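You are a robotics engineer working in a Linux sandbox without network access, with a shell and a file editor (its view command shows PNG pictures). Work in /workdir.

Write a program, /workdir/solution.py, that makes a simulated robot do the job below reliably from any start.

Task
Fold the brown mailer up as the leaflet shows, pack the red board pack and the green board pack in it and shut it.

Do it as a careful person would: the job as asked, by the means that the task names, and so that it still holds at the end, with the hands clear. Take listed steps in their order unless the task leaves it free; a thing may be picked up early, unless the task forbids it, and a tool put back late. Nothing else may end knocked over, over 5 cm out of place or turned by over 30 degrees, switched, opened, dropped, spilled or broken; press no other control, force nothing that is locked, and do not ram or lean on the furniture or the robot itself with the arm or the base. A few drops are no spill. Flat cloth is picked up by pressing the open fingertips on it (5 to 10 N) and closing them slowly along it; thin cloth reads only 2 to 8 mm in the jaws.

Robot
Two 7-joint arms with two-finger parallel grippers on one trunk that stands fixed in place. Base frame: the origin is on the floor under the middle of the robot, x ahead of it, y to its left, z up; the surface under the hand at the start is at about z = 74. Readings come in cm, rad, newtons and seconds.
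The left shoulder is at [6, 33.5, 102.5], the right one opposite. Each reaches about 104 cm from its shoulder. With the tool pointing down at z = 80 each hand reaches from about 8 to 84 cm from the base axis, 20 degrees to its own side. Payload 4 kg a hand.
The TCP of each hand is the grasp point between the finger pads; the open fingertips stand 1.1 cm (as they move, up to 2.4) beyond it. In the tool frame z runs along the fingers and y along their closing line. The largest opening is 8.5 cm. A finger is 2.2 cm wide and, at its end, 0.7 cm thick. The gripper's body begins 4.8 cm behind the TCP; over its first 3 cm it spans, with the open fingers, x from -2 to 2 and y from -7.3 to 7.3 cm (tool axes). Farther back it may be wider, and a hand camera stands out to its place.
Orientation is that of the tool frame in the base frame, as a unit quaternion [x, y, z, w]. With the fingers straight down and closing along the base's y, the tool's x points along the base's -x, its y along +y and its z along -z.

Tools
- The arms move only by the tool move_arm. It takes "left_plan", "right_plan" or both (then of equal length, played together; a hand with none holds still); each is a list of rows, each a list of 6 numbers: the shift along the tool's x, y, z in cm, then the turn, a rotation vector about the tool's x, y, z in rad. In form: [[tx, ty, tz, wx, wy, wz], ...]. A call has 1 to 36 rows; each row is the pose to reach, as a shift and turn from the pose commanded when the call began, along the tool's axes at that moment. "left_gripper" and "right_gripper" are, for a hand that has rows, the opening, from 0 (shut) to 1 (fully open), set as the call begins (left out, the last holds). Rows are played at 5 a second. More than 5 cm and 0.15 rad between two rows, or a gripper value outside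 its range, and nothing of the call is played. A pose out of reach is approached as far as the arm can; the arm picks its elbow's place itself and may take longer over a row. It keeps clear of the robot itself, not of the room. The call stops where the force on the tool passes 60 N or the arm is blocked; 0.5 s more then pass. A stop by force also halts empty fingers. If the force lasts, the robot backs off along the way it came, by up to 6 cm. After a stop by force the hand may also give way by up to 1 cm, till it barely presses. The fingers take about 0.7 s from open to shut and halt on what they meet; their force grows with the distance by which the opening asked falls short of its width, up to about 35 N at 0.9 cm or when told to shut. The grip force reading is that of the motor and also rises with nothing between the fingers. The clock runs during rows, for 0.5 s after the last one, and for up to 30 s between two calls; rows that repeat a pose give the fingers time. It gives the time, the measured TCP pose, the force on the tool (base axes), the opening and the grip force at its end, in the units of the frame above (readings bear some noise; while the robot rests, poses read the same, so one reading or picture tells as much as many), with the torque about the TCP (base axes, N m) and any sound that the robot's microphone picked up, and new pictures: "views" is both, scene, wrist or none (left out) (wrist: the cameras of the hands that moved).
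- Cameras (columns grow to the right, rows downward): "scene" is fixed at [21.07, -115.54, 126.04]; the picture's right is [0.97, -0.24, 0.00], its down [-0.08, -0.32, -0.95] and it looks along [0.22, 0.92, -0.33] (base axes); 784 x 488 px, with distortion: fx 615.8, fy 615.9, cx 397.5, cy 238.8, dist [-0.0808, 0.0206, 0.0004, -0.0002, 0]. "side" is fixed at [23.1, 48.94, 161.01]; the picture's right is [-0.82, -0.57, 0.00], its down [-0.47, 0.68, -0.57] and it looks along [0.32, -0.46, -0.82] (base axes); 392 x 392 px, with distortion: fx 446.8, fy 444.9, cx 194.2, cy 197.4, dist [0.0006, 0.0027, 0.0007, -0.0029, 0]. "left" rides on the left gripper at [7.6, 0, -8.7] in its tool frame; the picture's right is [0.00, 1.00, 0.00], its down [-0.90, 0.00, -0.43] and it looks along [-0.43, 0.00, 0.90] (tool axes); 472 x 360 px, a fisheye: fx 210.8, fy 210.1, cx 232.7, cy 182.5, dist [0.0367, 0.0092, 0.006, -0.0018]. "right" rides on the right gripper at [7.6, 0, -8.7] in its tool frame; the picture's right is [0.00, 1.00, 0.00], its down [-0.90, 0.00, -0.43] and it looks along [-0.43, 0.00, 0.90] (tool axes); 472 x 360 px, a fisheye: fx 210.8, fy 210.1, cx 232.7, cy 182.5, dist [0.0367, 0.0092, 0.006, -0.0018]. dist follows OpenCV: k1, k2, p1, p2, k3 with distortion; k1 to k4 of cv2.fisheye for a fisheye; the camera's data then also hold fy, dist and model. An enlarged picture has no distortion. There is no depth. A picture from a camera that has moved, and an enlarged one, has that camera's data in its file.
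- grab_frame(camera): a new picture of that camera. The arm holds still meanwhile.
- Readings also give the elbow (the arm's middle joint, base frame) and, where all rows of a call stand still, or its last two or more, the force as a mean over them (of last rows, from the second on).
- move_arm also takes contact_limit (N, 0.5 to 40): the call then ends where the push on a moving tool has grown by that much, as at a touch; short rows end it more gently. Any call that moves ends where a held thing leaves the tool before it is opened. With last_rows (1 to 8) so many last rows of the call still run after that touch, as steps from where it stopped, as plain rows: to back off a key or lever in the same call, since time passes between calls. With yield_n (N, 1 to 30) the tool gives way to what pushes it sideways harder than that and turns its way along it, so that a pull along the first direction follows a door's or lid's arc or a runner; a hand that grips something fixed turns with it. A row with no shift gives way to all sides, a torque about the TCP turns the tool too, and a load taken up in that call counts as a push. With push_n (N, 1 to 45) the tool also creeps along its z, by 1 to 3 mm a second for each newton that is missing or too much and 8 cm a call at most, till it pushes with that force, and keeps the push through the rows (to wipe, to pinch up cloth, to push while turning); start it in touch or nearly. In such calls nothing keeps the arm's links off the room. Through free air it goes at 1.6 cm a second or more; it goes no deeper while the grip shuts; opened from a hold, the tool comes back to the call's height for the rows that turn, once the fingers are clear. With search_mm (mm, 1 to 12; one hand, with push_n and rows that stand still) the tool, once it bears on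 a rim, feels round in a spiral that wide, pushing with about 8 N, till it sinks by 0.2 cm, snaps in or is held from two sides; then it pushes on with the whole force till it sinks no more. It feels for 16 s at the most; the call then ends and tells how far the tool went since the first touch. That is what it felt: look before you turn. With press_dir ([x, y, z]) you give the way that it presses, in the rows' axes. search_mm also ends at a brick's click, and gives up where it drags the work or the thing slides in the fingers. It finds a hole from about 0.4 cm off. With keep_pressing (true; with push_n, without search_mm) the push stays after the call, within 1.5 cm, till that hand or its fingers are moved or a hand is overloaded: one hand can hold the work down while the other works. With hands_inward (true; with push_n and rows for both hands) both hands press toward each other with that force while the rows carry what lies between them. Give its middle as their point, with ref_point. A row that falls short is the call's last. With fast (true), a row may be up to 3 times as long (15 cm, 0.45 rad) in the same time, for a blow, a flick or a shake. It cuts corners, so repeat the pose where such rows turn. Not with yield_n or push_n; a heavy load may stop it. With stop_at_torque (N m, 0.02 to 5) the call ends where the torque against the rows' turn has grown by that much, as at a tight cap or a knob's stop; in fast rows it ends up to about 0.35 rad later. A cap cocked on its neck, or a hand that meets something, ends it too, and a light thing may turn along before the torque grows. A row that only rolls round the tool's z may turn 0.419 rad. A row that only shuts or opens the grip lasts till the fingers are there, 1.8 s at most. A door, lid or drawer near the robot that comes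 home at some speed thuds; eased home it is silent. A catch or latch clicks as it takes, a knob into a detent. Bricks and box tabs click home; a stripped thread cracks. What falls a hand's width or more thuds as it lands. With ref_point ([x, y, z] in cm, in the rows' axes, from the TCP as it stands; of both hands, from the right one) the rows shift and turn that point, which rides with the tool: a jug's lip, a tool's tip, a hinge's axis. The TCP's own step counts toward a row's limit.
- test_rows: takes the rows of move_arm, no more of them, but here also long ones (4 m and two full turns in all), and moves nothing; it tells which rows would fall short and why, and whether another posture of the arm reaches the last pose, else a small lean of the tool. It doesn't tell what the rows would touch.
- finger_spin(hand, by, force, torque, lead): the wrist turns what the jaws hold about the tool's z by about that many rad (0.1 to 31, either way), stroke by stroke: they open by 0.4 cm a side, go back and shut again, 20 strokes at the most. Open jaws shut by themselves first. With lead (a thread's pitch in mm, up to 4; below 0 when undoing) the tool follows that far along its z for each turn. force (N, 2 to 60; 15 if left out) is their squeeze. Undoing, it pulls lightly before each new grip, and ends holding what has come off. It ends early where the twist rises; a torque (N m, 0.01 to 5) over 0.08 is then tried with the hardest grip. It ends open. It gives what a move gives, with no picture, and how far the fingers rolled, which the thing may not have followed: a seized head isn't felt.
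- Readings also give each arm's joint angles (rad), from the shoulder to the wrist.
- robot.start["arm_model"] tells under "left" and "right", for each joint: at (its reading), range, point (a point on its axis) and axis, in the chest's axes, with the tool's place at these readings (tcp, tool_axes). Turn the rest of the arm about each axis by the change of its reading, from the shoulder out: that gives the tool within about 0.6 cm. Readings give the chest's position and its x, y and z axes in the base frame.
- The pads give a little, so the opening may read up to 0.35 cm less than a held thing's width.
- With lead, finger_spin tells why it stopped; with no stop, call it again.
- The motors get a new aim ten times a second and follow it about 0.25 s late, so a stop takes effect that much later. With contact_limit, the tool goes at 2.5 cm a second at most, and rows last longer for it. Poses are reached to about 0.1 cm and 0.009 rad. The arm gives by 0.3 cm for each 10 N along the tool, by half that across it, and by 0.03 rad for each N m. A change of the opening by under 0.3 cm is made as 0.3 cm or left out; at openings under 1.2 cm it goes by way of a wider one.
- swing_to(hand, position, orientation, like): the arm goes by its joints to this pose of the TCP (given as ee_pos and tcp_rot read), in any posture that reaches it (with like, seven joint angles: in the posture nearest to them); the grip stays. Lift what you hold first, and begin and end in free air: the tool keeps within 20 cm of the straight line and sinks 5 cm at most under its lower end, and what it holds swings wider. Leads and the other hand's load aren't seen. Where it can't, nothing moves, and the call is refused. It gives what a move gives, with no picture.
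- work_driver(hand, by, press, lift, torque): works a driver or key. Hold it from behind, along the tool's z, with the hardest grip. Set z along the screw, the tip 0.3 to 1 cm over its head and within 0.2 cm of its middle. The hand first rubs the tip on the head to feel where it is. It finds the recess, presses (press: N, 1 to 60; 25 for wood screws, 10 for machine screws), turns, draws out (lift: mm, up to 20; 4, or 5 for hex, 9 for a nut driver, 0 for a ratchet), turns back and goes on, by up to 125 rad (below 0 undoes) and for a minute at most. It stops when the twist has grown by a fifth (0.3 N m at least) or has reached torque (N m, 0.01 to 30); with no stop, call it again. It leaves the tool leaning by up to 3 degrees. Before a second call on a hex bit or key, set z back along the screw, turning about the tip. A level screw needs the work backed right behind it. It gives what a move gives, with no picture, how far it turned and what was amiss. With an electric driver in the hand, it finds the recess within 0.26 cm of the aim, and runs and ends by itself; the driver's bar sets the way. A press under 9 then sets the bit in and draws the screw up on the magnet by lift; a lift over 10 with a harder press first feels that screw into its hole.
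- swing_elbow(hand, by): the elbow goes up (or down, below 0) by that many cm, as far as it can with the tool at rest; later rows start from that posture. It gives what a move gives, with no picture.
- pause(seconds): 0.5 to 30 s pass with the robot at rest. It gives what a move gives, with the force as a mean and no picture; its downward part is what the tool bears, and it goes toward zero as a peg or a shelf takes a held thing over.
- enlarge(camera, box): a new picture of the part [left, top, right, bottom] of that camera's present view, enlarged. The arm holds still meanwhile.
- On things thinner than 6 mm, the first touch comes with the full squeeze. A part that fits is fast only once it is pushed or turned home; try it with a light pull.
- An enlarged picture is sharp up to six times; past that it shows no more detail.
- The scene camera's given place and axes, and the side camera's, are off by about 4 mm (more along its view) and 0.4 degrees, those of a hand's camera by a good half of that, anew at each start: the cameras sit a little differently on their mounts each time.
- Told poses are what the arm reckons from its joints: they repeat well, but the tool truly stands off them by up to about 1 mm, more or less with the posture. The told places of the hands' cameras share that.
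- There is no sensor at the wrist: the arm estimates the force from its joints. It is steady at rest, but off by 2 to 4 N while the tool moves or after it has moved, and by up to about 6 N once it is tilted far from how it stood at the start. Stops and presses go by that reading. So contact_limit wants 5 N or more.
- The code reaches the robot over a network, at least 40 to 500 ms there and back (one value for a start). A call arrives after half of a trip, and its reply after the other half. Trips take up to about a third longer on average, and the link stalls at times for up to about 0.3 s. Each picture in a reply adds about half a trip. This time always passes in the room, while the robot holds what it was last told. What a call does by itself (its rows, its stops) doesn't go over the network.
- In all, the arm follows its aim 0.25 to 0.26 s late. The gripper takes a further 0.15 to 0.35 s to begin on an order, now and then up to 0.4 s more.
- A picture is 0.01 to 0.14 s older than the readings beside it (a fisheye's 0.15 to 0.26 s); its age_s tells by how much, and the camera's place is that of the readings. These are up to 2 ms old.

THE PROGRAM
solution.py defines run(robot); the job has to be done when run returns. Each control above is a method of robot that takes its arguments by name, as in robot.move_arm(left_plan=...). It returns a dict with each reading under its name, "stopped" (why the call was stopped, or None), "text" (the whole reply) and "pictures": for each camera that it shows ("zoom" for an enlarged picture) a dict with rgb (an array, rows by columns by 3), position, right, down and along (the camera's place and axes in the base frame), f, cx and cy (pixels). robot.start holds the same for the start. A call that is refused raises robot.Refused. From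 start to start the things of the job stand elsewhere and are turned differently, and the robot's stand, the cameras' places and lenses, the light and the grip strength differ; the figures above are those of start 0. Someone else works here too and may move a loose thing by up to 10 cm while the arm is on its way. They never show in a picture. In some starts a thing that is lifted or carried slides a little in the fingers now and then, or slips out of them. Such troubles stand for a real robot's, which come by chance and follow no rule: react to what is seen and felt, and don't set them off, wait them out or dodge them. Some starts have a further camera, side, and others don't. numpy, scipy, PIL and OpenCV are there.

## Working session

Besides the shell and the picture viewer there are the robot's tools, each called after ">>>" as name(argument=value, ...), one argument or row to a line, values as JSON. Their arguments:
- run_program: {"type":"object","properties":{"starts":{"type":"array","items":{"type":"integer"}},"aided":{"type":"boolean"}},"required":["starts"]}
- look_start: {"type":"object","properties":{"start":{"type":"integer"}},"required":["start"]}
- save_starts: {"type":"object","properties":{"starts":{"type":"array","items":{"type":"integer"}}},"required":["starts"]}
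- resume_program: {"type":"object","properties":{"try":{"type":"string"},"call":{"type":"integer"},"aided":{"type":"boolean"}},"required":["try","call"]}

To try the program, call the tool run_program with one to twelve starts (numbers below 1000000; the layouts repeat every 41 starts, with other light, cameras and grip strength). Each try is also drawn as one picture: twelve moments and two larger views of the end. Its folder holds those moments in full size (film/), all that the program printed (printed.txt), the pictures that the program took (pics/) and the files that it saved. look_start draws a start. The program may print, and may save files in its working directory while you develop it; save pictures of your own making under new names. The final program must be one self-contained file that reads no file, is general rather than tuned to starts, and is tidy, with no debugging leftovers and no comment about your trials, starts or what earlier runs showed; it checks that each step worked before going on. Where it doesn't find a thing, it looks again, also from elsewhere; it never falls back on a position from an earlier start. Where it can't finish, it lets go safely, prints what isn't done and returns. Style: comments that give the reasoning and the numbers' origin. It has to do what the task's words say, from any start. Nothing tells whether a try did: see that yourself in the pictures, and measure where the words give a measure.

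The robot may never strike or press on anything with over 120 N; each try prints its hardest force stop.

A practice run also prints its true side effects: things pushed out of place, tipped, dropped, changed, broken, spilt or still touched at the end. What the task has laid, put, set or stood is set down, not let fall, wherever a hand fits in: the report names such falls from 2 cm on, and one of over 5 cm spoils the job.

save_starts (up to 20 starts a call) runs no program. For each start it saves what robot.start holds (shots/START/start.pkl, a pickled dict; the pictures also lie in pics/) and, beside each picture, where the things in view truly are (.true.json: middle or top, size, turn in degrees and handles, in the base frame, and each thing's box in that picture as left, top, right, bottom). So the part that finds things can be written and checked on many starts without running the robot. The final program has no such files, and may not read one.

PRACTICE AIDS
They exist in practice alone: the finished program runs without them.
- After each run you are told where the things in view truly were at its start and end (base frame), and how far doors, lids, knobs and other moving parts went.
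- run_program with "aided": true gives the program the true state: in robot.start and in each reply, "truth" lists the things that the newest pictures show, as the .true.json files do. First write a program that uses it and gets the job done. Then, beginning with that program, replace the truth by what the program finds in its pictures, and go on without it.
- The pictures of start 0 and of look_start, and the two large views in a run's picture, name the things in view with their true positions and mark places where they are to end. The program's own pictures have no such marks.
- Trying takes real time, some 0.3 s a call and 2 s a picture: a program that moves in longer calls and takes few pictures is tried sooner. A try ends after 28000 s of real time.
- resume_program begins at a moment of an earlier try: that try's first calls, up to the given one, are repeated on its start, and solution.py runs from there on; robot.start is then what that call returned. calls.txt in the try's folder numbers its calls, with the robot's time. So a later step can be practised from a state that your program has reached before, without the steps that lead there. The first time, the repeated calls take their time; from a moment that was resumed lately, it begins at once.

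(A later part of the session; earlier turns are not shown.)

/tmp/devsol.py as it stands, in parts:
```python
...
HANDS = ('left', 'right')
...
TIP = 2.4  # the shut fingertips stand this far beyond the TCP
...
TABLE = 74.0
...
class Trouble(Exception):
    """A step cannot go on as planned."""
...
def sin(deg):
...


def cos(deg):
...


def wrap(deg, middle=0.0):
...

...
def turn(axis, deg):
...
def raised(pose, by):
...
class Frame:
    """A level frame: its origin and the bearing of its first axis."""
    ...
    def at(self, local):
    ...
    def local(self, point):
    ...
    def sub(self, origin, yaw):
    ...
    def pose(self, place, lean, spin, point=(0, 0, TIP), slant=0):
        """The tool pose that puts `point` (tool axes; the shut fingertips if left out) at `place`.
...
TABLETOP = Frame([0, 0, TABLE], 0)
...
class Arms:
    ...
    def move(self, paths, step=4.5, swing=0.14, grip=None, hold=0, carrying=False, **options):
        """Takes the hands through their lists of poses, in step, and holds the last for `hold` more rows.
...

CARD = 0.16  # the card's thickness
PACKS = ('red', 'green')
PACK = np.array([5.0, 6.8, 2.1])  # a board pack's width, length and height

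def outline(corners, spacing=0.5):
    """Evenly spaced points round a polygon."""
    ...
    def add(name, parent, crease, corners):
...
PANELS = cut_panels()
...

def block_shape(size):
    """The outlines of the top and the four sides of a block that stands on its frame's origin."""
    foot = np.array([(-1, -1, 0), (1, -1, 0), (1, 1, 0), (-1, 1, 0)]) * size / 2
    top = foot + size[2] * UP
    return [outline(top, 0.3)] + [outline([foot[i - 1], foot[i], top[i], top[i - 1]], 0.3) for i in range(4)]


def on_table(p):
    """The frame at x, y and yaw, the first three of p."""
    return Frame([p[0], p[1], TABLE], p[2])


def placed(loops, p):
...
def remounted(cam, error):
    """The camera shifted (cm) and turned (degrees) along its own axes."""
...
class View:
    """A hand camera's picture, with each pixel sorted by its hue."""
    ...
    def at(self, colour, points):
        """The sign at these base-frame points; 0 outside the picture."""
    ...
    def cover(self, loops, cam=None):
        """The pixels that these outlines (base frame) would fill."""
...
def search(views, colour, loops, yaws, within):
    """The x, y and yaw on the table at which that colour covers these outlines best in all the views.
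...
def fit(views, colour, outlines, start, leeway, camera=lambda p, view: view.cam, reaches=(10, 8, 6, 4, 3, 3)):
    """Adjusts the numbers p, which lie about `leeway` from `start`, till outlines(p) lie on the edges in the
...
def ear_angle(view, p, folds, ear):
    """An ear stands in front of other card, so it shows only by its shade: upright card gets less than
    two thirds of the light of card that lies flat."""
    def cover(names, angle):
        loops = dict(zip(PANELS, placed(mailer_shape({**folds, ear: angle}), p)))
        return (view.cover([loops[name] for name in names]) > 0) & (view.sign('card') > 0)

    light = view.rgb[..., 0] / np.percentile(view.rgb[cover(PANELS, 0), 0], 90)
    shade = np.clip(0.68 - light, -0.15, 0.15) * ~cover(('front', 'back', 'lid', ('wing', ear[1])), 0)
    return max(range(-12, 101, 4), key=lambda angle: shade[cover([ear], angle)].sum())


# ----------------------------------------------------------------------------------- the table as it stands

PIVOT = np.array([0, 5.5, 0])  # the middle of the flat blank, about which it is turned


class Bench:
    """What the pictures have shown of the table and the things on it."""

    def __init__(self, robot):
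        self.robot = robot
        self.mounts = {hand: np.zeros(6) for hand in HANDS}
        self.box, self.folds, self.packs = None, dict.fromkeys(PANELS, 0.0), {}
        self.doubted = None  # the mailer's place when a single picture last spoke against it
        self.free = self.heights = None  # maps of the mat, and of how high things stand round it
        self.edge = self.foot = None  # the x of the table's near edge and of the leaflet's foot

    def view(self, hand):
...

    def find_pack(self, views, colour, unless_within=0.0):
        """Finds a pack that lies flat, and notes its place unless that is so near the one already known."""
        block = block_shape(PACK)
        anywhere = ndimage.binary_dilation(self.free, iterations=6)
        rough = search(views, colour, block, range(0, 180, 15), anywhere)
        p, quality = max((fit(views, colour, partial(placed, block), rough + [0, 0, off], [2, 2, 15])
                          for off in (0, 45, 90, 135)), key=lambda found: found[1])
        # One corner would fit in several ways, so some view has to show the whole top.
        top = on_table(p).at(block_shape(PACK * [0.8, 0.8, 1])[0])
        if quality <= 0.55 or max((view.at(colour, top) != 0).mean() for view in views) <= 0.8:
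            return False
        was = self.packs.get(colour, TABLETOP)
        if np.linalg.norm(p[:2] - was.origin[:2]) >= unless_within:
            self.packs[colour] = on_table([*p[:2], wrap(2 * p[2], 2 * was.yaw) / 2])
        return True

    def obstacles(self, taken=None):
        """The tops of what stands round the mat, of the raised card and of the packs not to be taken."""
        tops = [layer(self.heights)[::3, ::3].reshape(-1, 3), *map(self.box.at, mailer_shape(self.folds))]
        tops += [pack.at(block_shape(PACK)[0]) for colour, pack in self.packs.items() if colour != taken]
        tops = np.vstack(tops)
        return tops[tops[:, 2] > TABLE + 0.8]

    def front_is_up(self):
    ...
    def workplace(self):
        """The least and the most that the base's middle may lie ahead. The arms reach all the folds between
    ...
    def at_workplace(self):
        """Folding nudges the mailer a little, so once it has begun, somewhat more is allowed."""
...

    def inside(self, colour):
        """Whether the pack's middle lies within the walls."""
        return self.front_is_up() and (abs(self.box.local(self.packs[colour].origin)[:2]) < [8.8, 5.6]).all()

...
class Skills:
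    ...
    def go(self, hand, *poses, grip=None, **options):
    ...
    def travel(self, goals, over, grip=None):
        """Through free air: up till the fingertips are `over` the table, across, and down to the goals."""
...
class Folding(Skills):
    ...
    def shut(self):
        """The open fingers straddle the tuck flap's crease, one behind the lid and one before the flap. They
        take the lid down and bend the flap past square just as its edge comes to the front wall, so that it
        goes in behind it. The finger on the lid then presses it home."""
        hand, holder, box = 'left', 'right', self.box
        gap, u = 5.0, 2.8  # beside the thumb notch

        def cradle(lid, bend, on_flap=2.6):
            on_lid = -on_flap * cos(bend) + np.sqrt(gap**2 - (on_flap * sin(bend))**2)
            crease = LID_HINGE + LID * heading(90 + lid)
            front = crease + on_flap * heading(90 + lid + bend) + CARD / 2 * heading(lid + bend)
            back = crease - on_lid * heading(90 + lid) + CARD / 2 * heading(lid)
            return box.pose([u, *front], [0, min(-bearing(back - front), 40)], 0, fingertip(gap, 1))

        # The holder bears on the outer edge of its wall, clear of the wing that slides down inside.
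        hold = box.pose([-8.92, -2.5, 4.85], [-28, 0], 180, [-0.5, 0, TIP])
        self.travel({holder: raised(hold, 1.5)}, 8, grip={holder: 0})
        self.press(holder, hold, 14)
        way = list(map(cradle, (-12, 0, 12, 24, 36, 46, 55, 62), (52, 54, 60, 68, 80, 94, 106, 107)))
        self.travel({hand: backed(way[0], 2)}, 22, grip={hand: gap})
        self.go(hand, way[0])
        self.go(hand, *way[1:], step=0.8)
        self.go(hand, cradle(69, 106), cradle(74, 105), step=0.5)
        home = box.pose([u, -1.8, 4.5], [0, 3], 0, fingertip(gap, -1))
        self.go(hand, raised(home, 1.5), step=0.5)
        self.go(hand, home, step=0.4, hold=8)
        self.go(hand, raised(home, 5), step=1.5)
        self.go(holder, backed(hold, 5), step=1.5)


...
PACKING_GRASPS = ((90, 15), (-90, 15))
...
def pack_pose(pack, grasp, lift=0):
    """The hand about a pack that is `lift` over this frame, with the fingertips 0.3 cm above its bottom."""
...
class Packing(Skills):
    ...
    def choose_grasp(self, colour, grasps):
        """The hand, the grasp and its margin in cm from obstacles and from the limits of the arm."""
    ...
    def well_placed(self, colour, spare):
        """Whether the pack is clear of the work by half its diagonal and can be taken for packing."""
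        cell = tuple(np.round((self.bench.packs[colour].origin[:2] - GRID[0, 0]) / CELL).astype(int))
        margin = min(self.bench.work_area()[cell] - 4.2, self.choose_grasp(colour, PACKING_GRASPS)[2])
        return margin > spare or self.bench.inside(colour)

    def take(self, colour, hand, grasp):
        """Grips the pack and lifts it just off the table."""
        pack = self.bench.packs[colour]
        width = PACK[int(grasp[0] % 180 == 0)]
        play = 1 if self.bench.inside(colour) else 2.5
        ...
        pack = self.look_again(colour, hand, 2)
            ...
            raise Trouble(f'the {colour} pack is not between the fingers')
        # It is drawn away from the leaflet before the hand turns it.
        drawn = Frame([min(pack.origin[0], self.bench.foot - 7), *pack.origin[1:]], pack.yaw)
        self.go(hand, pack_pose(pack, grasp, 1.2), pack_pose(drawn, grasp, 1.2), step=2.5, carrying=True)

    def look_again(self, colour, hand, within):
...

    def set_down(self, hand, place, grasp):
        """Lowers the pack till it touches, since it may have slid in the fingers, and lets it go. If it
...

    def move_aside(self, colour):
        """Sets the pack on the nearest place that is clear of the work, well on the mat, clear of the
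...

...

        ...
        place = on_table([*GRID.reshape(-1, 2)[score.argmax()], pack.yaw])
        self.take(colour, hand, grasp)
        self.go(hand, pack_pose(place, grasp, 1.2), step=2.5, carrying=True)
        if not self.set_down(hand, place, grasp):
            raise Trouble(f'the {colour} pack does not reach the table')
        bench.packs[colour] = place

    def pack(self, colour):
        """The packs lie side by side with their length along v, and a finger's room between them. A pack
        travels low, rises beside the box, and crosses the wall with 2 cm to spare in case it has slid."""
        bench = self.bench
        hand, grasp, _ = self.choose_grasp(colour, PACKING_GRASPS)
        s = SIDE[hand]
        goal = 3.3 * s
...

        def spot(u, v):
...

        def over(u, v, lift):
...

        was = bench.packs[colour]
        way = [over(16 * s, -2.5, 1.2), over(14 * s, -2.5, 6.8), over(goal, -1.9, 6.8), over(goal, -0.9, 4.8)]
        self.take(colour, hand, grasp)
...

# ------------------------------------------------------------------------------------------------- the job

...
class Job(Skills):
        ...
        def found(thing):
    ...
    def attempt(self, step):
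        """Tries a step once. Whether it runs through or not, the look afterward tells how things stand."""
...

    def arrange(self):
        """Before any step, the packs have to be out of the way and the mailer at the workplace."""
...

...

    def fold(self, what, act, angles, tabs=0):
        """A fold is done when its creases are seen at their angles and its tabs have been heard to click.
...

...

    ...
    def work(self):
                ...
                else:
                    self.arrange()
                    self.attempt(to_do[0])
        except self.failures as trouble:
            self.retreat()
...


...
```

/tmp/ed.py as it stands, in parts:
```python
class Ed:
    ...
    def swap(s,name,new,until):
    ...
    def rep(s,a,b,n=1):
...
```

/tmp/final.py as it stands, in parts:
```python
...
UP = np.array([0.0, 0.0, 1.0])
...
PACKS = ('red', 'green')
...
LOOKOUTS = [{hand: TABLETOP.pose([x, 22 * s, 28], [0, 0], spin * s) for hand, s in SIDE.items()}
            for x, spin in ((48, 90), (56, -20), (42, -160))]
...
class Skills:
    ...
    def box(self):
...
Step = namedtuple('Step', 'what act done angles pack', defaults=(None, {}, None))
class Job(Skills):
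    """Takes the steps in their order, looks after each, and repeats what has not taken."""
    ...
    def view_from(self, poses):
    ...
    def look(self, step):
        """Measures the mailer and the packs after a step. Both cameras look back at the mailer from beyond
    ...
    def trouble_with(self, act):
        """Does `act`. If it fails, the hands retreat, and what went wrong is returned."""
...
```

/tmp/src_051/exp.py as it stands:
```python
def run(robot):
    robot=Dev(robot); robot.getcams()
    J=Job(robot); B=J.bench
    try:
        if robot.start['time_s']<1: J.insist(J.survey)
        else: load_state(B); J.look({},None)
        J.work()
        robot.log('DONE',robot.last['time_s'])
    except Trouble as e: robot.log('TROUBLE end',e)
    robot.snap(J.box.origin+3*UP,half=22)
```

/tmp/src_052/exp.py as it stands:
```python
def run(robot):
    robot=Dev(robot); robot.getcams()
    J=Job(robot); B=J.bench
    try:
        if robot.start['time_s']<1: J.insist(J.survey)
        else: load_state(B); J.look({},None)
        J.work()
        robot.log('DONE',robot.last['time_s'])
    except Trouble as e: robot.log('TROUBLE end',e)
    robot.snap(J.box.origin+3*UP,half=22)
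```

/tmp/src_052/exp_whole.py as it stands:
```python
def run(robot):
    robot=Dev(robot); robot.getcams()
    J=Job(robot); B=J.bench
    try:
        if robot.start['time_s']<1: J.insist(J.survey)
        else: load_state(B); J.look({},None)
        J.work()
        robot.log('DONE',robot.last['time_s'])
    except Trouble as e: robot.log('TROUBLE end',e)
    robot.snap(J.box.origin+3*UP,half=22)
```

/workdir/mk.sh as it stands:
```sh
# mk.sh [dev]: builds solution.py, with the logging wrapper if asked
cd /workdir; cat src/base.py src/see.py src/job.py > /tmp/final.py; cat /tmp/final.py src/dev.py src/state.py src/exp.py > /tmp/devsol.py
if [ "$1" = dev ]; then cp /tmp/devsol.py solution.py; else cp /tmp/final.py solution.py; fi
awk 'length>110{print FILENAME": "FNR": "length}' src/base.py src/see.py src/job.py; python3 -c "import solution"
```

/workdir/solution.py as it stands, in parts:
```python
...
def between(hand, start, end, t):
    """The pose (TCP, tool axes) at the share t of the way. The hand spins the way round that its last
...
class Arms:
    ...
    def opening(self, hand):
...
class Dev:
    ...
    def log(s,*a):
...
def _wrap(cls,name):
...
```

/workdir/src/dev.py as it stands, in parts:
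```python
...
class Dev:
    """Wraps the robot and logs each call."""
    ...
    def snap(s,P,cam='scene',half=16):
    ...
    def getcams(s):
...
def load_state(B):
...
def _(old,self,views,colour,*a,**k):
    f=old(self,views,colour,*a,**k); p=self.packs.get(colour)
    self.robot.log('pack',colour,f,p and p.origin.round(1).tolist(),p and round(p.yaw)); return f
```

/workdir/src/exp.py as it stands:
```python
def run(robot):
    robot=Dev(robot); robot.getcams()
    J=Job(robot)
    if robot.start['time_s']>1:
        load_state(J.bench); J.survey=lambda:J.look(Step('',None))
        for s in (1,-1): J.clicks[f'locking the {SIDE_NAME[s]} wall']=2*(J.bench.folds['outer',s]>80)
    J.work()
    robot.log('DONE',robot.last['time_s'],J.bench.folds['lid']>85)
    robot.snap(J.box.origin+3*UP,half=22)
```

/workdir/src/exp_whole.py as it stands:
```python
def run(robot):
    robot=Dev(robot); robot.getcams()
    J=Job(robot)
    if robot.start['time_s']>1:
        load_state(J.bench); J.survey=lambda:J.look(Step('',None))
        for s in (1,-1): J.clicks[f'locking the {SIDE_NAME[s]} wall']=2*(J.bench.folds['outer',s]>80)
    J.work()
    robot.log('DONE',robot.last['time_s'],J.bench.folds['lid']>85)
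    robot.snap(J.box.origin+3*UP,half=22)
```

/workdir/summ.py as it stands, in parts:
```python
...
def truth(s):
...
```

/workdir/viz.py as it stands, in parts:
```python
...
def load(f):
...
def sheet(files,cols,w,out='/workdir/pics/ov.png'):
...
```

```bash
cd /workdir; cat st; cat > src/inj.py <<'EOF'

@_wrap(Arms,'move')
def _(old,self,paths,**k):
    (hand,path),*_=paths.items()
    if k.get('carrying') and len(path)==4 and self.robot.tag.startswith('pack') and DROPS:
        u=DROPS.pop(0)
        if u is None: return old(self,paths,**k)
        t=(14-u)/np.linalg.norm(path[2][0]-path[1][0]); at=between(hand,path[1],path[2],t)
        old(self,{hand:[path[0],path[1],at]},**k); g=self.grip[hand]
        old(self,{hand:[at]},grip={hand:5.6},hold=4); old(self,{hand:[at]},grip={hand:g},hold=2)
        self.robot.log('INJ drop',u,self.opening(hand),[(t['centre'],t['yaw'],t['tilt']) for n,t in self.robot.truth.items() if 'pack' in n])
        return 'left the tool'
    return old(self,paths,**k)
EOF
cat > inj <<'EOF'
#!/bin/bash
# inj 'PYTHON': dev build with injections
cd /workdir; (cat src/exp_whole.py src/inj.py; echo "$1") > src/exp.py; ./mk.sh dev
EOF
chmod +x inj; ./st runs/051_start0/state336.pkl; ./inj 'DROPS=[12.5,10.5,7]'; tail -c 300 solution.py
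```

```text
#!/usr/bin/env python3
# st runs/NNN_startS/stateXXX.pkl : embed that state for a resume
import sys,zlib,base64
open('/workdir/src/state.py','w').write("STATE='"+base64.b64encode(zlib.compress(open(sys.argv[1],'rb').read())).decode()+"'\n")
d:[at]},grip={hand:5.6},hold=4); old(self,{hand:[at]},grip={hand:g},hold=2)
        self.robot.log('INJ drop',u,self.opening(hand),[(t['centre'],t['yaw'],t['tilt']) for n,t in self.robot.truth.items() if 'pack' in n])
        return 'left the tool'
    return old(self,paths,**k)
DROPS=[12.5,10.5,7]
```

>>> resume_program(
  try="051_start0",
  call=337,
  aided=true,
)

```text
start 0: the program ran to its end; ended at 974 s after 108 calls; force stops 0; side effects: pk pack a was dropped, not set down; red board pack was let fall 6 cm into its place; picture: runs/053_start0/film.png
truly, at the start (base frame, cm): brown mailer middle [47.8, -4.2, 74.1], turned -96.0 degrees; red board pack middle [43.7, 27.6, 75.0], turned 54.0 degrees; brown mailer inside top [48.2, -4.2, 74.2], turned -96.0 degrees; green board pack middle [41.0, -28.1, 75.0], turned -8.0 degrees; brown mailer right inner wall middle [46.0, -20.4, 74.1], turned to 0.0 degrees (shut 90.0, open 0.0); brown mailer right wall top middle [46.3, -17.9, 74.1], turned to 0.0 degrees (shut 90.0, open 0.0); brown mailer right outer wall middle [46.6, -15.3, 74.1], turned to -0.0 degrees (shut 90.0, open 0.0); brown mailer right back ear middle [54.4, -16.0, 74.1], turned to 0.0 degrees (shut 90.0, open 0.0); brown mailer right front ear middle [38.9, -14.3, 74.1], turned to -0.0 degrees (shut 90.0, open 0.0); brown mailer right lid wing middle [62.7, -15.6, 74.1], turned to 0.0 degrees (shut 90.0, open 0.0); brown mailer back wall middle [55.7, -5.0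, 74.1], turned to -0.0 degrees (shut 90.0, open 0.0); brown mailer left inner wall middle [49.6, 12.0, 74.1], turned to 0.0 degrees (shut 90.0, open 0.0); brown mailer left front ear middle [41.3, 7.6, 74.1], turned to -0.0 degrees (shut 90.0, open 0.0); brown mailer left wall top middle [49.3, 9.5, 74.1], turned to 0.0 degrees (shut 90.0, open 0.0); brown mailer left outer wall middle [49.0, 7.0, 74.1], turned to -0.0 degrees (shut 90.0, open 0.0); brown mailer front wall middle [40.0, -3.3, 74.1], turned to 0.0 degrees (shut 90.0, open 0.0)
truly, at the end (base frame, cm): brown mailer middle [50.6, -1.3, 74.1], turned 88.0 degrees; red board pack middle [53.4, 9.1, 76.5], turned -92.0 degrees; brown mailer inside top [50.2, -1.3, 74.2], turned 88.0 degrees; green board pack middle [41.1, -32.9, 75.0], turned -9.0 degrees; brown mailer left lid wing middle [46.6, -9.3, 84.5], turned to 85.3 degrees (shut 90.0, open 0.0); brown mailer right lid wing middle [47.1, 7.0, 84.5], turned to 85.5 degrees (shut 90.0, open 0.0); brown mailer left wall top middle [50.4, -9.9, 78.8], turned to 91.0 degrees (shut 90.0, open 0.0); brown mailer left outer wall middle [50.4, -10.1, 76.5], turned to 89.4 degrees (shut 90.0, open 0.0); brown mailer right wall top middle [50.9, 7.3, 78.8], turned to 91.2 degrees (shut 90.0, open 0.0); brown mailer tuck flap middle [46.9, -1.1, 91.1], turned to 48.7 degrees (shut 90.0, open 0.0); brown mailer left inner wall middle [50.4, -9.6, 76.5], turned to 89.0 degrees (shut 90.0, open 0.0); brown mailer right outer wall middle [50.9, 7.6, 76.5], turned to 89.5 degrees (shut 90.0, open 0.0); brown mailer right inner wall middle [50.9, 7.1, 76.5], turned to 89.2 degrees (shut 90.0, open 0.0); brown mailer right front ear middle [54.1, 7.2, 76.3],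 turned to 89.5 degrees (shut 90.0, open 0.0); brown mailer lid middle [45.2, -1.1, 84.3], turned to 1.4 degrees (shut 90.0, open 0.0); brown mailer front wall middle [56.2, -1.4, 76.4], turned to 90.4 degrees (shut 90.0, open 0.0)
truly, parts that move: brown mailer right inner wall turns from 90 (shut) to 0 (open) degrees: 0 at the start, -26.5 to 104.7 on the way, 89.2 at the end; brown mailer right wall top turns from 90 (shut) to 0 (open) degrees: 0 at the start, 0 to 130.6 on the way, 91.2 at the end; brown mailer right outer wall turns from 90 (shut) to 0 (open) degrees: -0 at the start, -0.1 to 90.5 on the way, 89.5 at the end; brown mailer right back ear turns from 90 (shut) to 0 (open) degrees: 0 at the start, -25.9 to 154 on the way, 89.5 at the end; brown mailer right front ear turns from 90 (shut) to 0 (open) degrees: -0 at the start, -27.7 to 158.5 on the way, 89.5 at the end; brown mailer right lid wing turns from 90 (shut) to 0 (open) degrees: 0 at the start, -0.6 to 150 on the way, 85.5 at the end; brown mailer back wall turns from 90 (shut) to 0 (open) degrees: -0 at the start, -0.2 to 151.4 on the way, 90.1 at the end; brown mailer left inner wall turns from 90 (shut) to 0 (open) degrees: 0 at the start, -20.3 to 103.7 on the way, 89 at the end
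Stopped: the mailer or a pack is not found again. Not done: packing the red pack; packing the green pack; shutting the lid
```

```bash
cd /workdir; grep -E '^(INJ|TROUBLE|DONE|pack red|SEEN)' runs/053_start0/log.txt | cut -c1-150; cat z.py; ls runs/053_start0/pics | grep zoom.png
```

```text
pack red True [41.5, 30.0, 74.0] 55
SEEN 7 q0.99 [0.06, -0.12] -0.1 tuck43/49
pack red True [41.4, 30.3, 74.0] 54
pack red True [41.4, 30.3, 74.0] 54
INJ drop 12.5 4.06 [([53.6, 11.3, 75.0], 89.0, 0), ([41.1, -32.9, 75.0], -9.0, 0)]
TROUBLE 17 packr left the tool
pack red True [53.6, 11.1, 74.0] 89
SEEN 26 q0.98 [0.07, -0.11] -0.2 tuck43/49 wing+:91/86
pack red True [53.6, 11.2, 74.0] 89
pack red True [53.6, 11.1, 74.0] 89
pack red True [53.5, 14.5, 74.0] 89
SEEN 42 q0.99 [0.07, -0.11] -0.3 tuck43/49 wing+:91/86
pack red True [53.5, 14.5, 74.0] 90
pack red True [53.5, 14.5, 74.0] 90
INJ drop 10.5 4.06 [([53.4, 9.1, 76.5], -92.0, 90), ([41.1, -32.9, 75.0], -9.0, 0)]
TROUBLE 52 packr left the tool
pack red False [53.5, 14.5, 74.0] 90
pack red False [53.5, 14.5, 74.0] 90
pack red False [53.5, 14.5, 74.0] 90
pack red False [53.5, 14.5, 74.0] 90
SEEN 72 q0.98 [0.06, -0.12] -0.3 tuck43/49 wing+:91/86 red5.4
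TROUBLE 72 look the mailer or a pack is not found again
pack red False [53.5, 14.5, 74.0] 90
pack red False [53.5, 14.5, 74.0] 90
pack red False [53.5, 14.5, 74.0] 90
pack red False [53.5, 14.5, 74.0] 90
SEEN 89 q0.97 [0.08, -0.12] -0.4 tuck43/49 wing+:91/86 red5.4
TROUBLE 89 look the mailer or a pack is not found again
pack red False [53.5, 14.5, 74.0] 90
pack red False [53.5, 14.5, 74.0] 90
pack red False [53.5, 14.5, 74.0] 90
pack red False [53.5, 14.5, 74.0] 90
SEEN 106 q0.97 [0.05, -0.11] -0.3 tuck43/49 red5.4
TROUBLE 106 look the mailer or a pack is not found again
DONE 972.7 False
from viz import *
import sys
# usage: z.py [run|-] [cols] [width] [first] [last]
a=sys.argv[1:]
d=sorted(glob.glob('runs/*'))[-1] if not a or a[0]=='-' else sorted(glob.glob('runs/*_start'+a[0][1:]))[-1] if a[0][0]=='s' else glob.glob('runs/%03d_start%s'%(int(a[0].split('_')[0]),(a[0]+'_*').split('_')[1]))[0]
f=sorted(glob.glob(d+'/pics/*zoom.png'))
cols=int(a[1]) if len(a)>1 else 3; w=int(a[2]) if len(a)>2 else 500
if len(a)>3: f=f[int(a[3]):int(a[4]) if len(a)>4 else None]
print(d,len(f)); sheet(f,cols,w)
404_zoom.png
441_zoom.png
461_zoom.png
479_zoom.png
497_zoom.png
498_zoom.png
```

```bash
cd /workdir; cat > /tmp/collect.py <<'EOF'
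def run(robot):
    robot=Dev(robot); robot.getcams(); J=Job(robot); load_state(J.bench)
    for c in PACKS:
        robot.tag='pack'+c[0]; J.trouble_with(partial(J.packing.pack,c))
        J.look(Step('',None))
    for p in LOOKOUTS: J.view_from(p)
    robot.snap(J.box.origin+3*UP,cam='side',half=18)
EOF
./inj "$(cat /tmp/collect.py; echo 'DROPS=[9.5,7.6]')"
```

```text
(no output)
```

>>> resume_program(
  try="051_start0",
  call=337,
  aided=true,
)

```text
start 0: the program ran to its end; ended at 878 s after 51 calls; force stops 0; side effects: pk pack a was dropped, not set down; red board pack was let fall 7 cm into its place; picture: runs/054_start0/film.png
truly, at the start (base frame, cm): brown mailer middle [47.8, -4.2, 74.1], turned -96.0 degrees; red board pack middle [43.7, 27.6, 75.0], turned 54.0 degrees; brown mailer inside top [48.2, -4.2, 74.2], turned -96.0 degrees; green board pack middle [41.0, -28.1, 75.0], turned -8.0 degrees; brown mailer right inner wall middle [46.0, -20.4, 74.1], turned to 0.0 degrees (shut 90.0, open 0.0); brown mailer right wall top middle [46.3, -17.9, 74.1], turned to 0.0 degrees (shut 90.0, open 0.0); brown mailer right outer wall middle [46.6, -15.3, 74.1], turned to -0.0 degrees (shut 90.0, open 0.0); brown mailer right back ear middle [54.4, -16.0, 74.1], turned to 0.0 degrees (shut 90.0, open 0.0); brown mailer right front ear middle [38.9, -14.3, 74.1], turned to -0.0 degrees (shut 90.0, open 0.0); brown mailer right lid wing middle [62.7, -15.6, 74.1], turned to 0.0 degrees (shut 90.0, open 0.0); brown mailer back wall middle [55.7, -5.0, 74.1], turned to -0.0 degrees (shut 90.0, open 0.0); brown mailer left inner wall middle [49.6, 12.0, 74.1], turned to 0.0 degrees (shut 90.0, open 0.0); brown mailer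 left front ear middle [41.3, 7.6, 74.1], turned to -0.0 degrees (shut 90.0, open 0.0); brown mailer left wall top middle [49.3, 9.5, 74.1], turned to 0.0 degrees (shut 90.0, open 0.0); brown mailer left outer wall middle [49.0, 7.0, 74.1], turned to -0.0 degrees (shut 90.0, open 0.0); brown mailer front wall middle [40.0, -3.3, 74.1], turned to 0.0 degrees (shut 90.0, open 0.0)
truly, at the end (base frame, cm): brown mailer middle [50.7, -0.9, 74.1], turned 88.0 degrees; red board pack middle [53.5, 12.8, 75.0], turned -92.0 degrees; green board pack middle [52.8, -8.3, 79.9], turned -92.0 degrees; brown mailer left lid wing middle [46.7, -8.9, 84.5], turned to 85.3 degrees (shut 90.0, open 0.0); brown mailer right lid wing middle [47.2, 7.4, 84.5], turned to 85.5 degrees (shut 90.0, open 0.0); brown mailer tuck flap middle [46.9, -0.8, 91.1], turned to 48.7 degrees (shut 90.0, open 0.0); brown mailer lid middle [45.2, -0.7, 84.3], turned to 1.3 degrees (shut 90.0, open 0.0); brown mailer left wall top middle [50.4, -9.5, 78.8], turned to 92.2 degrees (shut 90.0, open 0.0); brown mailer right wall top middle [50.9, 7.7, 78.8], turned to 91.3 degrees (shut 90.0, open 0.0); brown mailer left outer wall middle [50.4, -9.7, 76.5], turned to 89.5 degrees (shut 90.0, open 0.0); brown mailer left inner wall middle [50.4, -9.3, 76.5], turned to 87.9 degrees (shut 90.0, open 0.0); brown mailer right outer wall middle [50.9, 8.0, 76.5], turned to 89.5 degrees (shut 90.0, open 0.0); brown mailer right inner wall middle [50.9, 7.5, 76.5], turned to 89.2 degrees (shut 90.0, open 0.0); brown mailer back wall middle [45.1, -0.7, 76.5], turned to 90.1 degrees (shut 90.0, open 0.0); brown mailer front wall middle [56.3, -1.0, 76.4], turned to 90.4 degrees (shut 90.0, open 0.0)
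truly, parts that move: brown mailer right inner wall turns from 90 (shut) to 0 (open) degrees: 0 at the start, 0 to 89.3 on the way, 89.2 at the end; brown mailer right wall top turns from 90 (shut) to 0 (open) degrees: 0 at the start, 0 to 91.3 on the way, 91.3 at the end; brown mailer right outer wall turns from 90 (shut) to 0 (open) degrees: -0 at the start, -0 to 89.5 on the way, 89.5 at the end; brown mailer right back ear turns from 90 (shut) to 0 (open) degrees: 0 at the start, 0 to 0 on the way, 0 at the end; brown mailer right front ear turns from 90 (shut) to 0 (open) degrees: -0 at the start, -0 to 89.5 on the way, 89.5 at the end; brown mailer right lid wing turns from 90 (shut) to 0 (open) degrees: 0 at the start, 0 to 85.5 on the way, 85.5 at the end; brown mailer back wall turns from 90 (shut) to 0 (open) degrees: -0 at the start, -0 to 90.1 on the way, 90.1 at the end; brown mailer left inner wall turns from 90 (shut) to 0 (open) degrees: 0 at the start, 0 to 89 on the way, 87.9 at the end
```

```bash
cd /workdir; ./inj "$(cat /tmp/collect.py; echo 'DROPS=[6.3,8.5]')"
```

```text
(no output)
```

>>> resume_program(
  try="051_start0",
  call=337,
  aided=true,
)

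```text
start 0: the program ran to its end; ended at 879 s after 51 calls; force stops 0; side effects: pk pack a was dropped, not set down; red board pack was let fall 6 cm into its place; green board pack was let fall 2 cm into its place; picture: runs/055_start0/film.png
truly, at the start (base frame, cm): brown mailer middle [47.8, -4.2, 74.1], turned -96.0 degrees; red board pack middle [43.7, 27.6, 75.0], turned 54.0 degrees; brown mailer inside top [48.2, -4.2, 74.2], turned -96.0 degrees; green board pack middle [41.0, -28.1, 75.0], turned -8.0 degrees; brown mailer right inner wall middle [46.0, -20.4, 74.1], turned to 0.0 degrees (shut 90.0, open 0.0); brown mailer right wall top middle [46.3, -17.9, 74.1], turned to 0.0 degrees (shut 90.0, open 0.0); brown mailer right outer wall middle [46.6, -15.3, 74.1], turned to -0.0 degrees (shut 90.0, open 0.0); brown mailer right back ear middle [54.4, -16.0, 74.1], turned to 0.0 degrees (shut 90.0, open 0.0); brown mailer right front ear middle [38.9, -14.3, 74.1], turned to -0.0 degrees (shut 90.0, open 0.0); brown mailer right lid wing middle [62.7, -15.6, 74.1], turned to 0.0 degrees (shut 90.0, open 0.0); brown mailer back wall middle [55.7, -5.0, 74.1], turned to -0.0 degrees (shut 90.0, open 0.0); brown mailer left inner wall middle [49.6, 12.0, 74.1], turned to 0.0 degrees (shut 90.0, open 0.0); brown mailer left front ear middle [41.3, 7.6, 74.1], turned to -0.0 degrees (shut 90.0, open 0.0); brown mailer left wall top middle [49.3, 9.5, 74.1], turned to 0.0 degrees (shut 90.0, open 0.0); brown mailer left outer wall middle [49.0, 7.0, 74.1], turned to -0.0 degrees (shut 90.0, open 0.0); brown mailer front wall middle [40.0, -3.3, 74.1], turned to 0.0 degrees (shut 90.0, open 0.0)
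truly, at the end (base frame, cm): brown mailer middle [50.7, -0.9, 74.1], turned 88.0 degrees; red board pack middle [51.4, 3.2, 75.2], turned 92.0 degrees; green board pack middle [52.8, -9.3, 79.9], turned -92.0 degrees; brown mailer left lid wing middle [46.7, -8.9, 84.5], turned to 85.3 degrees (shut 90.0, open 0.0); brown mailer right lid wing middle [47.2, 7.4, 84.5], turned to 85.5 degrees (shut 90.0, open 0.0); brown mailer tuck flap middle [47.0, -0.7, 91.1], turned to 48.7 degrees (shut 90.0, open 0.0); brown mailer lid middle [45.2, -0.7, 84.3], turned to 1.4 degrees (shut 90.0, open 0.0); brown mailer left wall top middle [50.4, -9.5, 78.8], turned to 91.6 degrees (shut 90.0, open 0.0); brown mailer right wall top middle [50.9, 7.7, 78.8], turned to 91.6 degrees (shut 90.0, open 0.0); brown mailer left outer wall middle [50.4, -9.7, 76.5], turned to 89.5 degrees (shut 90.0, open 0.0); brown mailer left inner wall middle [50.4, -9.3, 76.5], turned to 89.0 degrees (shut 90.0, open 0.0); brown mailer right outer wall middle [50.9, 8.0, 76.5], turned to 89.5 degrees (shut 90.0, open 0.0); brown mailer right inner wall middle [50.9, 7.5, 76.5], turned to 88.9 degrees (shut 90.0, open 0.0); brown mailer back wall middle [45.1, -0.7, 76.5], turned to 90.1 degrees (shut 90.0, open 0.0); brown mailer front wall middle [56.3, -1.0, 76.4], turned to 90.4 degrees (shut 90.0, open 0.0)
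truly, parts that move: brown mailer right inner wall turns from 90 (shut) to 0 (open) degrees: 0 at the start, 0 to 89.3 on the way, 88.9 at the end; brown mailer right wall top turns from 90 (shut) to 0 (open) degrees: 0 at the start, 0 to 91.6 on the way, 91.6 at the end; brown mailer right outer wall turns from 90 (shut) to 0 (open) degrees: -0 at the start, -0 to 89.5 on the way, 89.5 at the end; brown mailer right back ear turns from 90 (shut) to 0 (open) degrees: 0 at the start, 0 to 0 on the way, 0 at the end; brown mailer right front ear turns from 90 (shut) to 0 (open) degrees: -0 at the start, -0 to 89.5 on the way, 89.5 at the end; brown mailer right lid wing turns from 90 (shut) to 0 (open) degrees: 0 at the start, 0 to 85.5 on the way, 85.5 at the end; brown mailer back wall turns from 90 (shut) to 0 (open) degrees: -0 at the start, -0 to 90.1 on the way, 90.1 at the end; brown mailer left inner wall turns from 90 (shut) to 0 (open) degrees: 0 at the start, 0 to 89 on the way, 89 at the end
```

```bash
cd /workdir; grep -hE '^(INJ|SEEN)' runs/05[45]_start0/log.txt | cut -c1-150; python3 - <<'EOF'
from viz import *
f=[]
for d in ('054','055'):
    p=[x for x in sorted(glob.glob(f'runs/{d}_start0/pics/*.png')) if x[:-4].endswith(('left','right'))]; f+=p[-8:-6]
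sheet(f,2,472)
EOF
```

```text
INJ drop 9.5 4.06 [([53.5, 12.8, 75.0], -92.0, 180), ([41.1, -32.9, 75.0], -9.0, 0)]
SEEN 21 q0.98 [0.09, -0.11] -0.3 tuck44/49 backear+:96/0 backear-:92/0 frontear-:100/0
INJ drop 7.6 4.06 [([53.5, 12.8, 75.0], -92.0, 180), ([52.8, -8.3, 79.9], -92.0, 2)]
SEEN 40 q0.95 [0.05, -0.11] -0.1 tuck43/49 backear+:96/0 wing+:91/86 backear-:92/0 frontear-:100/0 green27.3
INJ drop 6.3 4.06 [([51.4, 3.2, 75.2], 92.0, 0), ([41.1, -32.9, 75.0], -9.0, 0)]
SEEN 21 q0.99 [0.05, -0.1] -0.2 tuck43/49 backear+:96/0 wing+:91/86 backear-:92/0 frontear-:100/0 outer-:95/89 wing-:91/85
INJ drop 8.5 4.06 [([51.4, 3.2, 75.2], 92.0, 0), ([52.8, -9.3, 79.9], -92.0, 2)]
SEEN 40 q0.99 [0.03, -0.13] -0.2 tuck43/49 backear+:96/0 wing+:92/86 backear-:92/0 frontear-:100/0 wing-:91/85 green26.4
```

View /workdir/pics/ov.png

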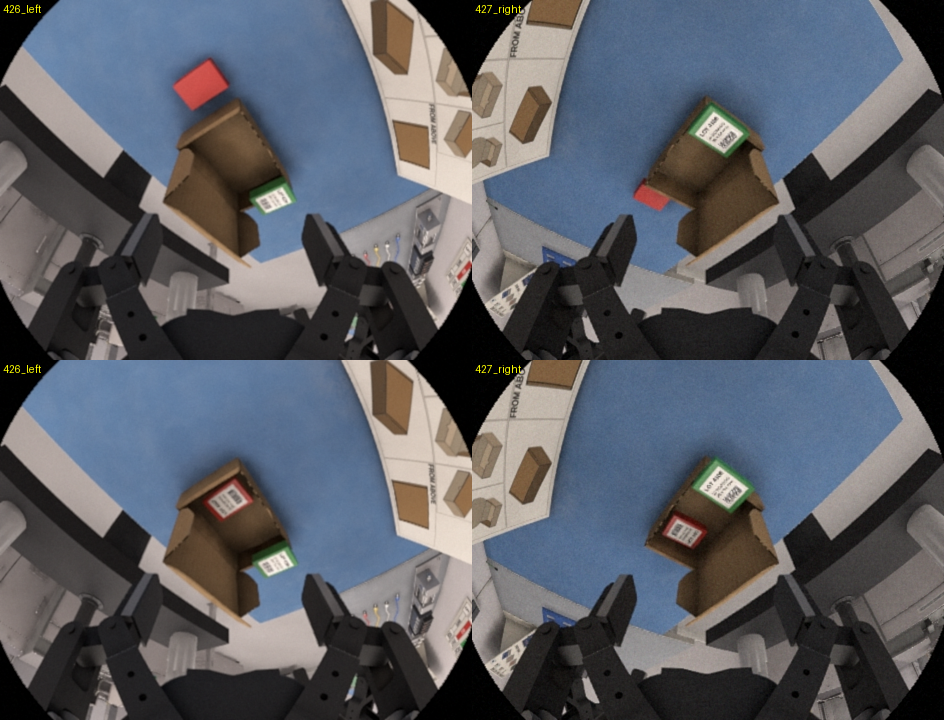

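```bash
cd /workdir; PYTHONPATH=. python3 - <<'EOF'
from ed import Ed
e=Ed('see.py')
e.rep("""CARD = 0.16  # the card's thickness
""","""CARD = 0.16  # the card's thickness
WALL = 4.85  # the height of the finished side walls
""")
e.swap('def block_shape(size):','''def pack_shape(roll=0, height=0, size=PACK):
    """The outlines of a pack's top and four sides, rolled about its length and resting at this height."""
    foot = np.array([(-1, -1, -1), (1, -1, -1), (1, 1, -1), (-1, 1, -1)]) * size / 2
    top = foot + size[2] * UP
    faces = [top] + [[foot[i - 1], foot[i], top[i], top[i - 1]] for i in range(4)]
    middle = height + (size[0] * abs(sin(roll)) + size[2] * abs(cos(roll))) / 2
    return [outline(face, 0.3) @ turn([0, 1, 0], roll).T + middle * UP for face in faces]


''','def on_table')
e.rep('''    return max(range(-12, 101, 4), key=lambda angle: shade[cover([ear], angle)].sum())
''','''    return max(range(-12, 101, 4), key=lambda angle: shade[cover([ear], angle)].sum())


def match_pack(views, colour, within, roll, height):
    """The place and roll of a pack that lies level (roll 0) at this height, or is tipped up (90), led by
    their quality. A tipped pack may lean on a wall, so its roll is left free."""
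    def outlines(p, size=PACK):
        return placed(pack_shape(p[3] if roll else 0, height, size), p)

    x, y, yaw = search(views, colour, pack_shape(roll, height), range(0, 180, 15), within)
    p, quality = max((fit(views, colour, outlines, [x, y, yaw + off, roll], [2, 2, 15, 20])
                      for off in (0, 45, 90, 135)), key=lambda found: found[1])
    # One corner would fit in several ways, so some view has to show the whole top.
    whole = any((view.at(colour, outlines(p, PACK * [0.8, 0.8, 1])[0]) != 0).mean() > 0.8 for view in views)
    return quality * whole, on_table(p).sub(height * UP, 0), p[3]
''')
e.rep('''        self.box, self.folds, self.packs = None, dict.fromkeys(PANELS, 0.0), {}
''','''        self.box, self.folds = None, dict.fromkeys(PANELS, 0.0)
        self.packs, self.rolls = {}, dict.fromkeys(PACKS, 0)
        self.astray = set()  # the packs that have been taken up and not set down
''')
e.swap('    def find_pack(','''    def find_pack(self, views, colour, unless_within=0.0):
        """Finds a pack, and notes its place unless that is so near the one already known. One that has
        slipped from the fingers may also have come to rest on the box's walls or on its own edge."""
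        anywhere = ndimage.binary_dilation(self.free, iterations=6)
        rests = [(0, 0), (0, WALL), (90, 0)] if colour in self.astray else [(0, 0)]
        quality, pack, roll = max((match_pack(views, colour, anywhere, *rest) for rest in rests),
                                  key=lambda match: match[0])
        was = self.packs.get(colour, TABLETOP)
        if quality > 0.55 and np.linalg.norm(pack.origin - was.origin) >= unless_within:
            # A pack looks the same after half a turn; its yaw is counted on from the last one.
            self.packs[colour] = Frame(pack.origin, wrap(2 * pack.yaw, 2 * was.yaw) / 2)
            self.rolls[colour] = roll
        return quality > 0.55

''','    def obstacles(')
e.rep("pack.at(block_shape(PACK)[0])","pack.at(pack_shape()[0])")
e.swap('    def inside(self','''    def tipped(self, colour):
        return abs(sin(self.rolls[colour])) > sin(30)

    def on_walls(self, colour):
        return self.packs[colour].origin[2] > TABLE + WALL / 2

    def inside(self, colour):
        """Whether the pack's middle lies between the walls."""
        middle = self.box.local(self.packs[colour].origin)
        return self.front_is_up() and (abs(middle) < [8.8, 5.6, WALL / 2]).all()

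    def packed(self, colour):
        """Whether the pack lies flat in the box, leaves the other one its half, and keeps 0.6 cm or more
        from where the wings (u = 8) and the tuck flap (v = -5.3) come down."""
        top = self.box.local(self.packs[colour].at(pack_shape()[0]))
        aside = abs(top[:, 0].mean()) > 2.3 or all(map(self.inside, PACKS))
        return aside and not self.tipped(colour) and (abs(top - [0, 0.4, 0]) < [7.4, 5.1, WALL]).all()
''',None)
e=Ed('job.py')
e.rep("box.pose([-8.92, -2.5, 4.85]","box.pose([-8.92, -2.5, WALL]")
e.rep("        return margin > spare or self.bench.inside(colour)\n","        return margin > spare or self.bench.inside(colour) or self.bench.on_walls(colour)\n")
e.rep('''        # It is drawn away from the leaflet before''','''        self.bench.astray.add(colour)
        # It is drawn away from the leaflet before''')
e.rep("        self.go(hand, pack_pose(pack, grasp, 1.2), pack_pose(drawn, grasp, 1.2), step=2.5, carrying=True)\n","        self.carry(hand, pack_pose(pack, grasp, 1.2), pack_pose(drawn, grasp, 1.2))\n")
e.swap('    def set_down(','''    def check_grip(self, hand):
        """The fingers are asked for 1 cm less than the pack's width; they get there only if it is gone."""
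        if self.arms.opening(hand) < self.arms.grip[hand] + 0.4:
            raise Trouble('a pack has slipped from the fingers')

    def lower(self, hand, *poses):
        """Lowers a pack gently, and no farther than till it touches: it may have slid in the fingers."""
        self.arms.move({hand: poses}, step=0.45, carrying=True, contact_limit=12)
        self.check_grip(hand)

    def carry(self, hand, *poses):
        """If the way is cut short, the pack is lowered onto what is under it, so that it is not let fall."""
        why = self.arms.move({hand: poses}, step=2.5, carrying=True)
        if why:
            self.go(hand, self.arms.pose[hand], grip=self.arms.grip[hand], hold=2)
        self.check_grip(hand)
        if why:
            self.lower(hand, raised(self.arms.pose[hand], TABLE + TIP - self.arms.pose[hand][0][2]))
            raise Trouble(why)

    def set_down(self, colour, hand, place, grasp):
        """Lets the pack go once it is down. If it touches higher than it can have slid, it has met something
        else, and is kept."""
        goal = pack_pose(place, grasp)
        self.lower(hand, raised(goal, min(2.5, self.arms.pose[hand][0][2] - goal[0][2])), goal)
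        if self.arms.pose[hand][0][2] > goal[0][2] + 1.7:
            return False
        self.go(hand, self.arms.pose[hand], grip=self.arms.grip[hand] + 1.6, hold=2)
        self.go(hand, raised(goal, 2.5), step=1.5)
        self.bench.packs[colour] = place
        self.bench.astray.discard(colour)
        return True

    def lay_flat(self, colour):
        """A tipped pack is hardly higher than the wall that it fell from, so no finger gets behind it. The
        fingertips press on its top edge and draw that away from the wall till it lies down."""
        pack = self.bench.packs[colour]
        hand, grasp, _ = self.choose_grasp(colour, PACKING_GRASPS)
        points = np.vstack(pack_shape(self.bench.rolls[colour]))
        ridge = points[points[:, 2] > points[:, 2].max() - 0.5].mean(axis=0)
        way = max((1, -1), key=lambda x: abs(abs(self.box.local(pack.at([x, 0, 0]))[0]) - 8.6))

        def tips(x, z):
            return pack.sub(ridge + [way * x, 0, z], grasp[0]).pose([0, 0, 0], [10, 0], 0)

        self.travel({hand: tips(0, 1.5)}, 9, grip={hand: 0.6})
        self.arms.move({hand: [tips(0, -1)]}, step=0.25, contact_limit=6)
        touch = self.arms.pose[hand][0][2] - tips(0, 0)[0][2]
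        self.go(hand, tips(0, touch - 0.1), tips(2, touch - 0.2), tips(4.5, touch - 1.2), step=0.4)

''','    def move_aside(')
e.rep('''        self.go(hand, pack_pose(place, grasp, 1.2), step=2.5, carrying=True)
        if not self.set_down(hand, place, grasp):
            raise Trouble(f'the {colour} pack does not reach the table')
        bench.packs[colour] = place
''','''        self.carry(hand, pack_pose(place, grasp, 1.2))
        if not self.set_down(colour, hand, place, grasp):
            raise Trouble(f'the {colour} pack does not reach the table')
''')
e.swap('''        self.take(colour, hand, grasp)
        if not bench.inside(colour):''','''        self.take(colour, hand, grasp)
        if not bench.inside(colour):
            self.carry(hand, *(way[2:] if bench.on_walls(colour) else way))
        if not self.set_down(colour, hand, spot(goal, -0.2), grasp):
            # It is put down beside the box, to be gripped afresh.
            self.carry(hand, *way[::-1])
            self.set_down(colour, hand, spot(16 * s, -2.5), grasp)
            raise Trouble(f'the {colour} pack does not reach the bottom of the box')
        self.go(hand, over(goal, -1.5, 5.5), over(4 * s, -5, 9), step=2.5)


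''','# ------------------------------------------------------------------------------------------------- the job')
e.rep('''        was = bench.packs[colour]
        way = [''','''        way = [''')
e.swap('    def arrange(self):','''    def preparation(self):
        """What has to be seen to before the next step, if anything: the packs have to lie flat and out of
        the way, and the mailer at the workplace."""
        bench, packing = self.bench, self.packing
        for colour in PACKS:
            if bench.tipped(colour):
                return Step(f'laying the {colour} pack flat', partial(packing.lay_flat, colour), pack=colour)
            aside = Step(f'moving the {colour} pack aside', partial(packing.move_aside, colour), pack=colour)
            # At first a little more room is asked for, so that no pack needs moving amid the folding.
            if not packing.well_placed(colour, 0 if bench.front_is_up() or self.tries[aside.what] else 0.7):
                return aside
        if bench.at_workplace():
            return None
        if bench.front_is_up():
            return Step('sliding the mailer back', self.turning.slide_back)
        return Step('turning the blank', self.turning.turn_blank)

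''','    def fold(self')
e.rep('''                    self.arrange()
                    self.attempt(to_do[0])
''','''                    self.attempt(self.preparation() or to_do[0])
''')
e=Ed('dev.py')
e.rep("p and round(p.yaw)); return f","p and round(p.yaw),round(self.rolls[colour]),MQ[:]); MQ.clear(); return f")
e.add('''MQ=[]; _mp=match_pack
def match_pack(*a):
    r=_mp(*a); MQ.append(round(float(r[0]),2)); return r
''')
EOF
./inj 'TRIES=9; DROPS=[10.5,11,8.5,10,10.8,7.0]'; cat > reg.py <<'EOF'
# reg.py runs/...: the three rests of a pack against the truth, on the pictures of aided runs
import sys,pickle,glob,json,os; sys.path[:0]=['/tmp','/workdir']; os.environ['OMP_NUM_THREADS']='1'
from devsol import *
from viz import load
def groups(d):
    """yields n, tag, Bench (state before), truth, views"""
    L={}; T={}
    for l in open(d+'/truth.jsonl'):
        r=json.loads(l); T.update({t['name']:t for t in r['truth']}); L[r['n']]=(r,dict(T))
    ns=[int(l.split()[0]) for l in open(d+'/log.txt') if l.split()[1:2]==['grab']]
    pics=[f for f in sorted(glob.glob(d+'/pics/*.png')) if f[:-4].endswith(HANDS) and '/000_' not in f]
    k=min(len(ns),len(pics)); ns,pics=ns[-k:],pics[-k:]
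    states=sorted(glob.glob(d+'/state*.pkl')); G=[]
    if not states: return
    for n,f in zip(ns,pics):
        if G and G[-1][-1][0]==n-1: G[-1].append((n,f))
        else: G.append([(n,f)])
    for g in G:
        n=g[0][0]; sf=([s for s in states if int(s[-7:-4])<n] or states[:1])[-1]; st=pickle.load(open(sf,'rb'))
        B=Bench(None); B.__dict__.update(st); B.box=Frame(*st['box']); B.packs={c:Frame(*p) for c,p in st['packs'].items()}
        hs=[f.split('_')[-1][:-4] for _,f in g]
        yield n,L[n][0]['tag'],B,L[g[-1][0]][1],[View(h,remounted(load(f),B.mounts[h])) for h,(_,f) in zip(hs,g)]
def packs(d):
    out=[]
    for n,tag,B,T,V in groups(d):
        if B.folds['tuck']<30 or T['brown mailer lid']['now']>30 or len(V)==1 and tag[:4] not in('park','pack'): continue
        for c in PACKS:
            t=T[c+' board pack']; P=np.array(t['centre'])
            if np.linalg.norm((P-(B.box.origin if len(V)==2 else V[0].cam['position']))[:2])>17: continue
            M=[match_pack(V,c,ndimage.binary_dilation(B.free,iterations=6),*r) for r in ((0,0),(0,WALL),(90,0))]
            k=int(np.argmax([m[0] for m in M])); true=2 if abs(sin(t['tilt']))>.5 else int(P[2]>78); got=k if k<2 or abs(sin(M[k][2]))>.5 else 0
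            out.append((d[5:],n,tag,c,len(V),true,got,[round(float(m[0]),2) for m in M],round(M[2][2]),round(np.linalg.norm((M[k][1].origin-P)[:2]),1)))
    return out
if __name__=='__main__':
    from multiprocessing import Pool
    cv2.setNumThreads(1)
    R=sum(Pool(os.cpu_count()).map(packs,sys.argv[1:]),[]); print(len(R))
    for r in R:
        if r[5] or r[6] or r[-1]>0.6 or max(r[7])<0.6: print(*r)
EOF
time python3 reg.py runs/051_* runs/05[345]_*
```

```text
0
real	0m0.671s
user	0m0.716s
sys	0m0.095s
```

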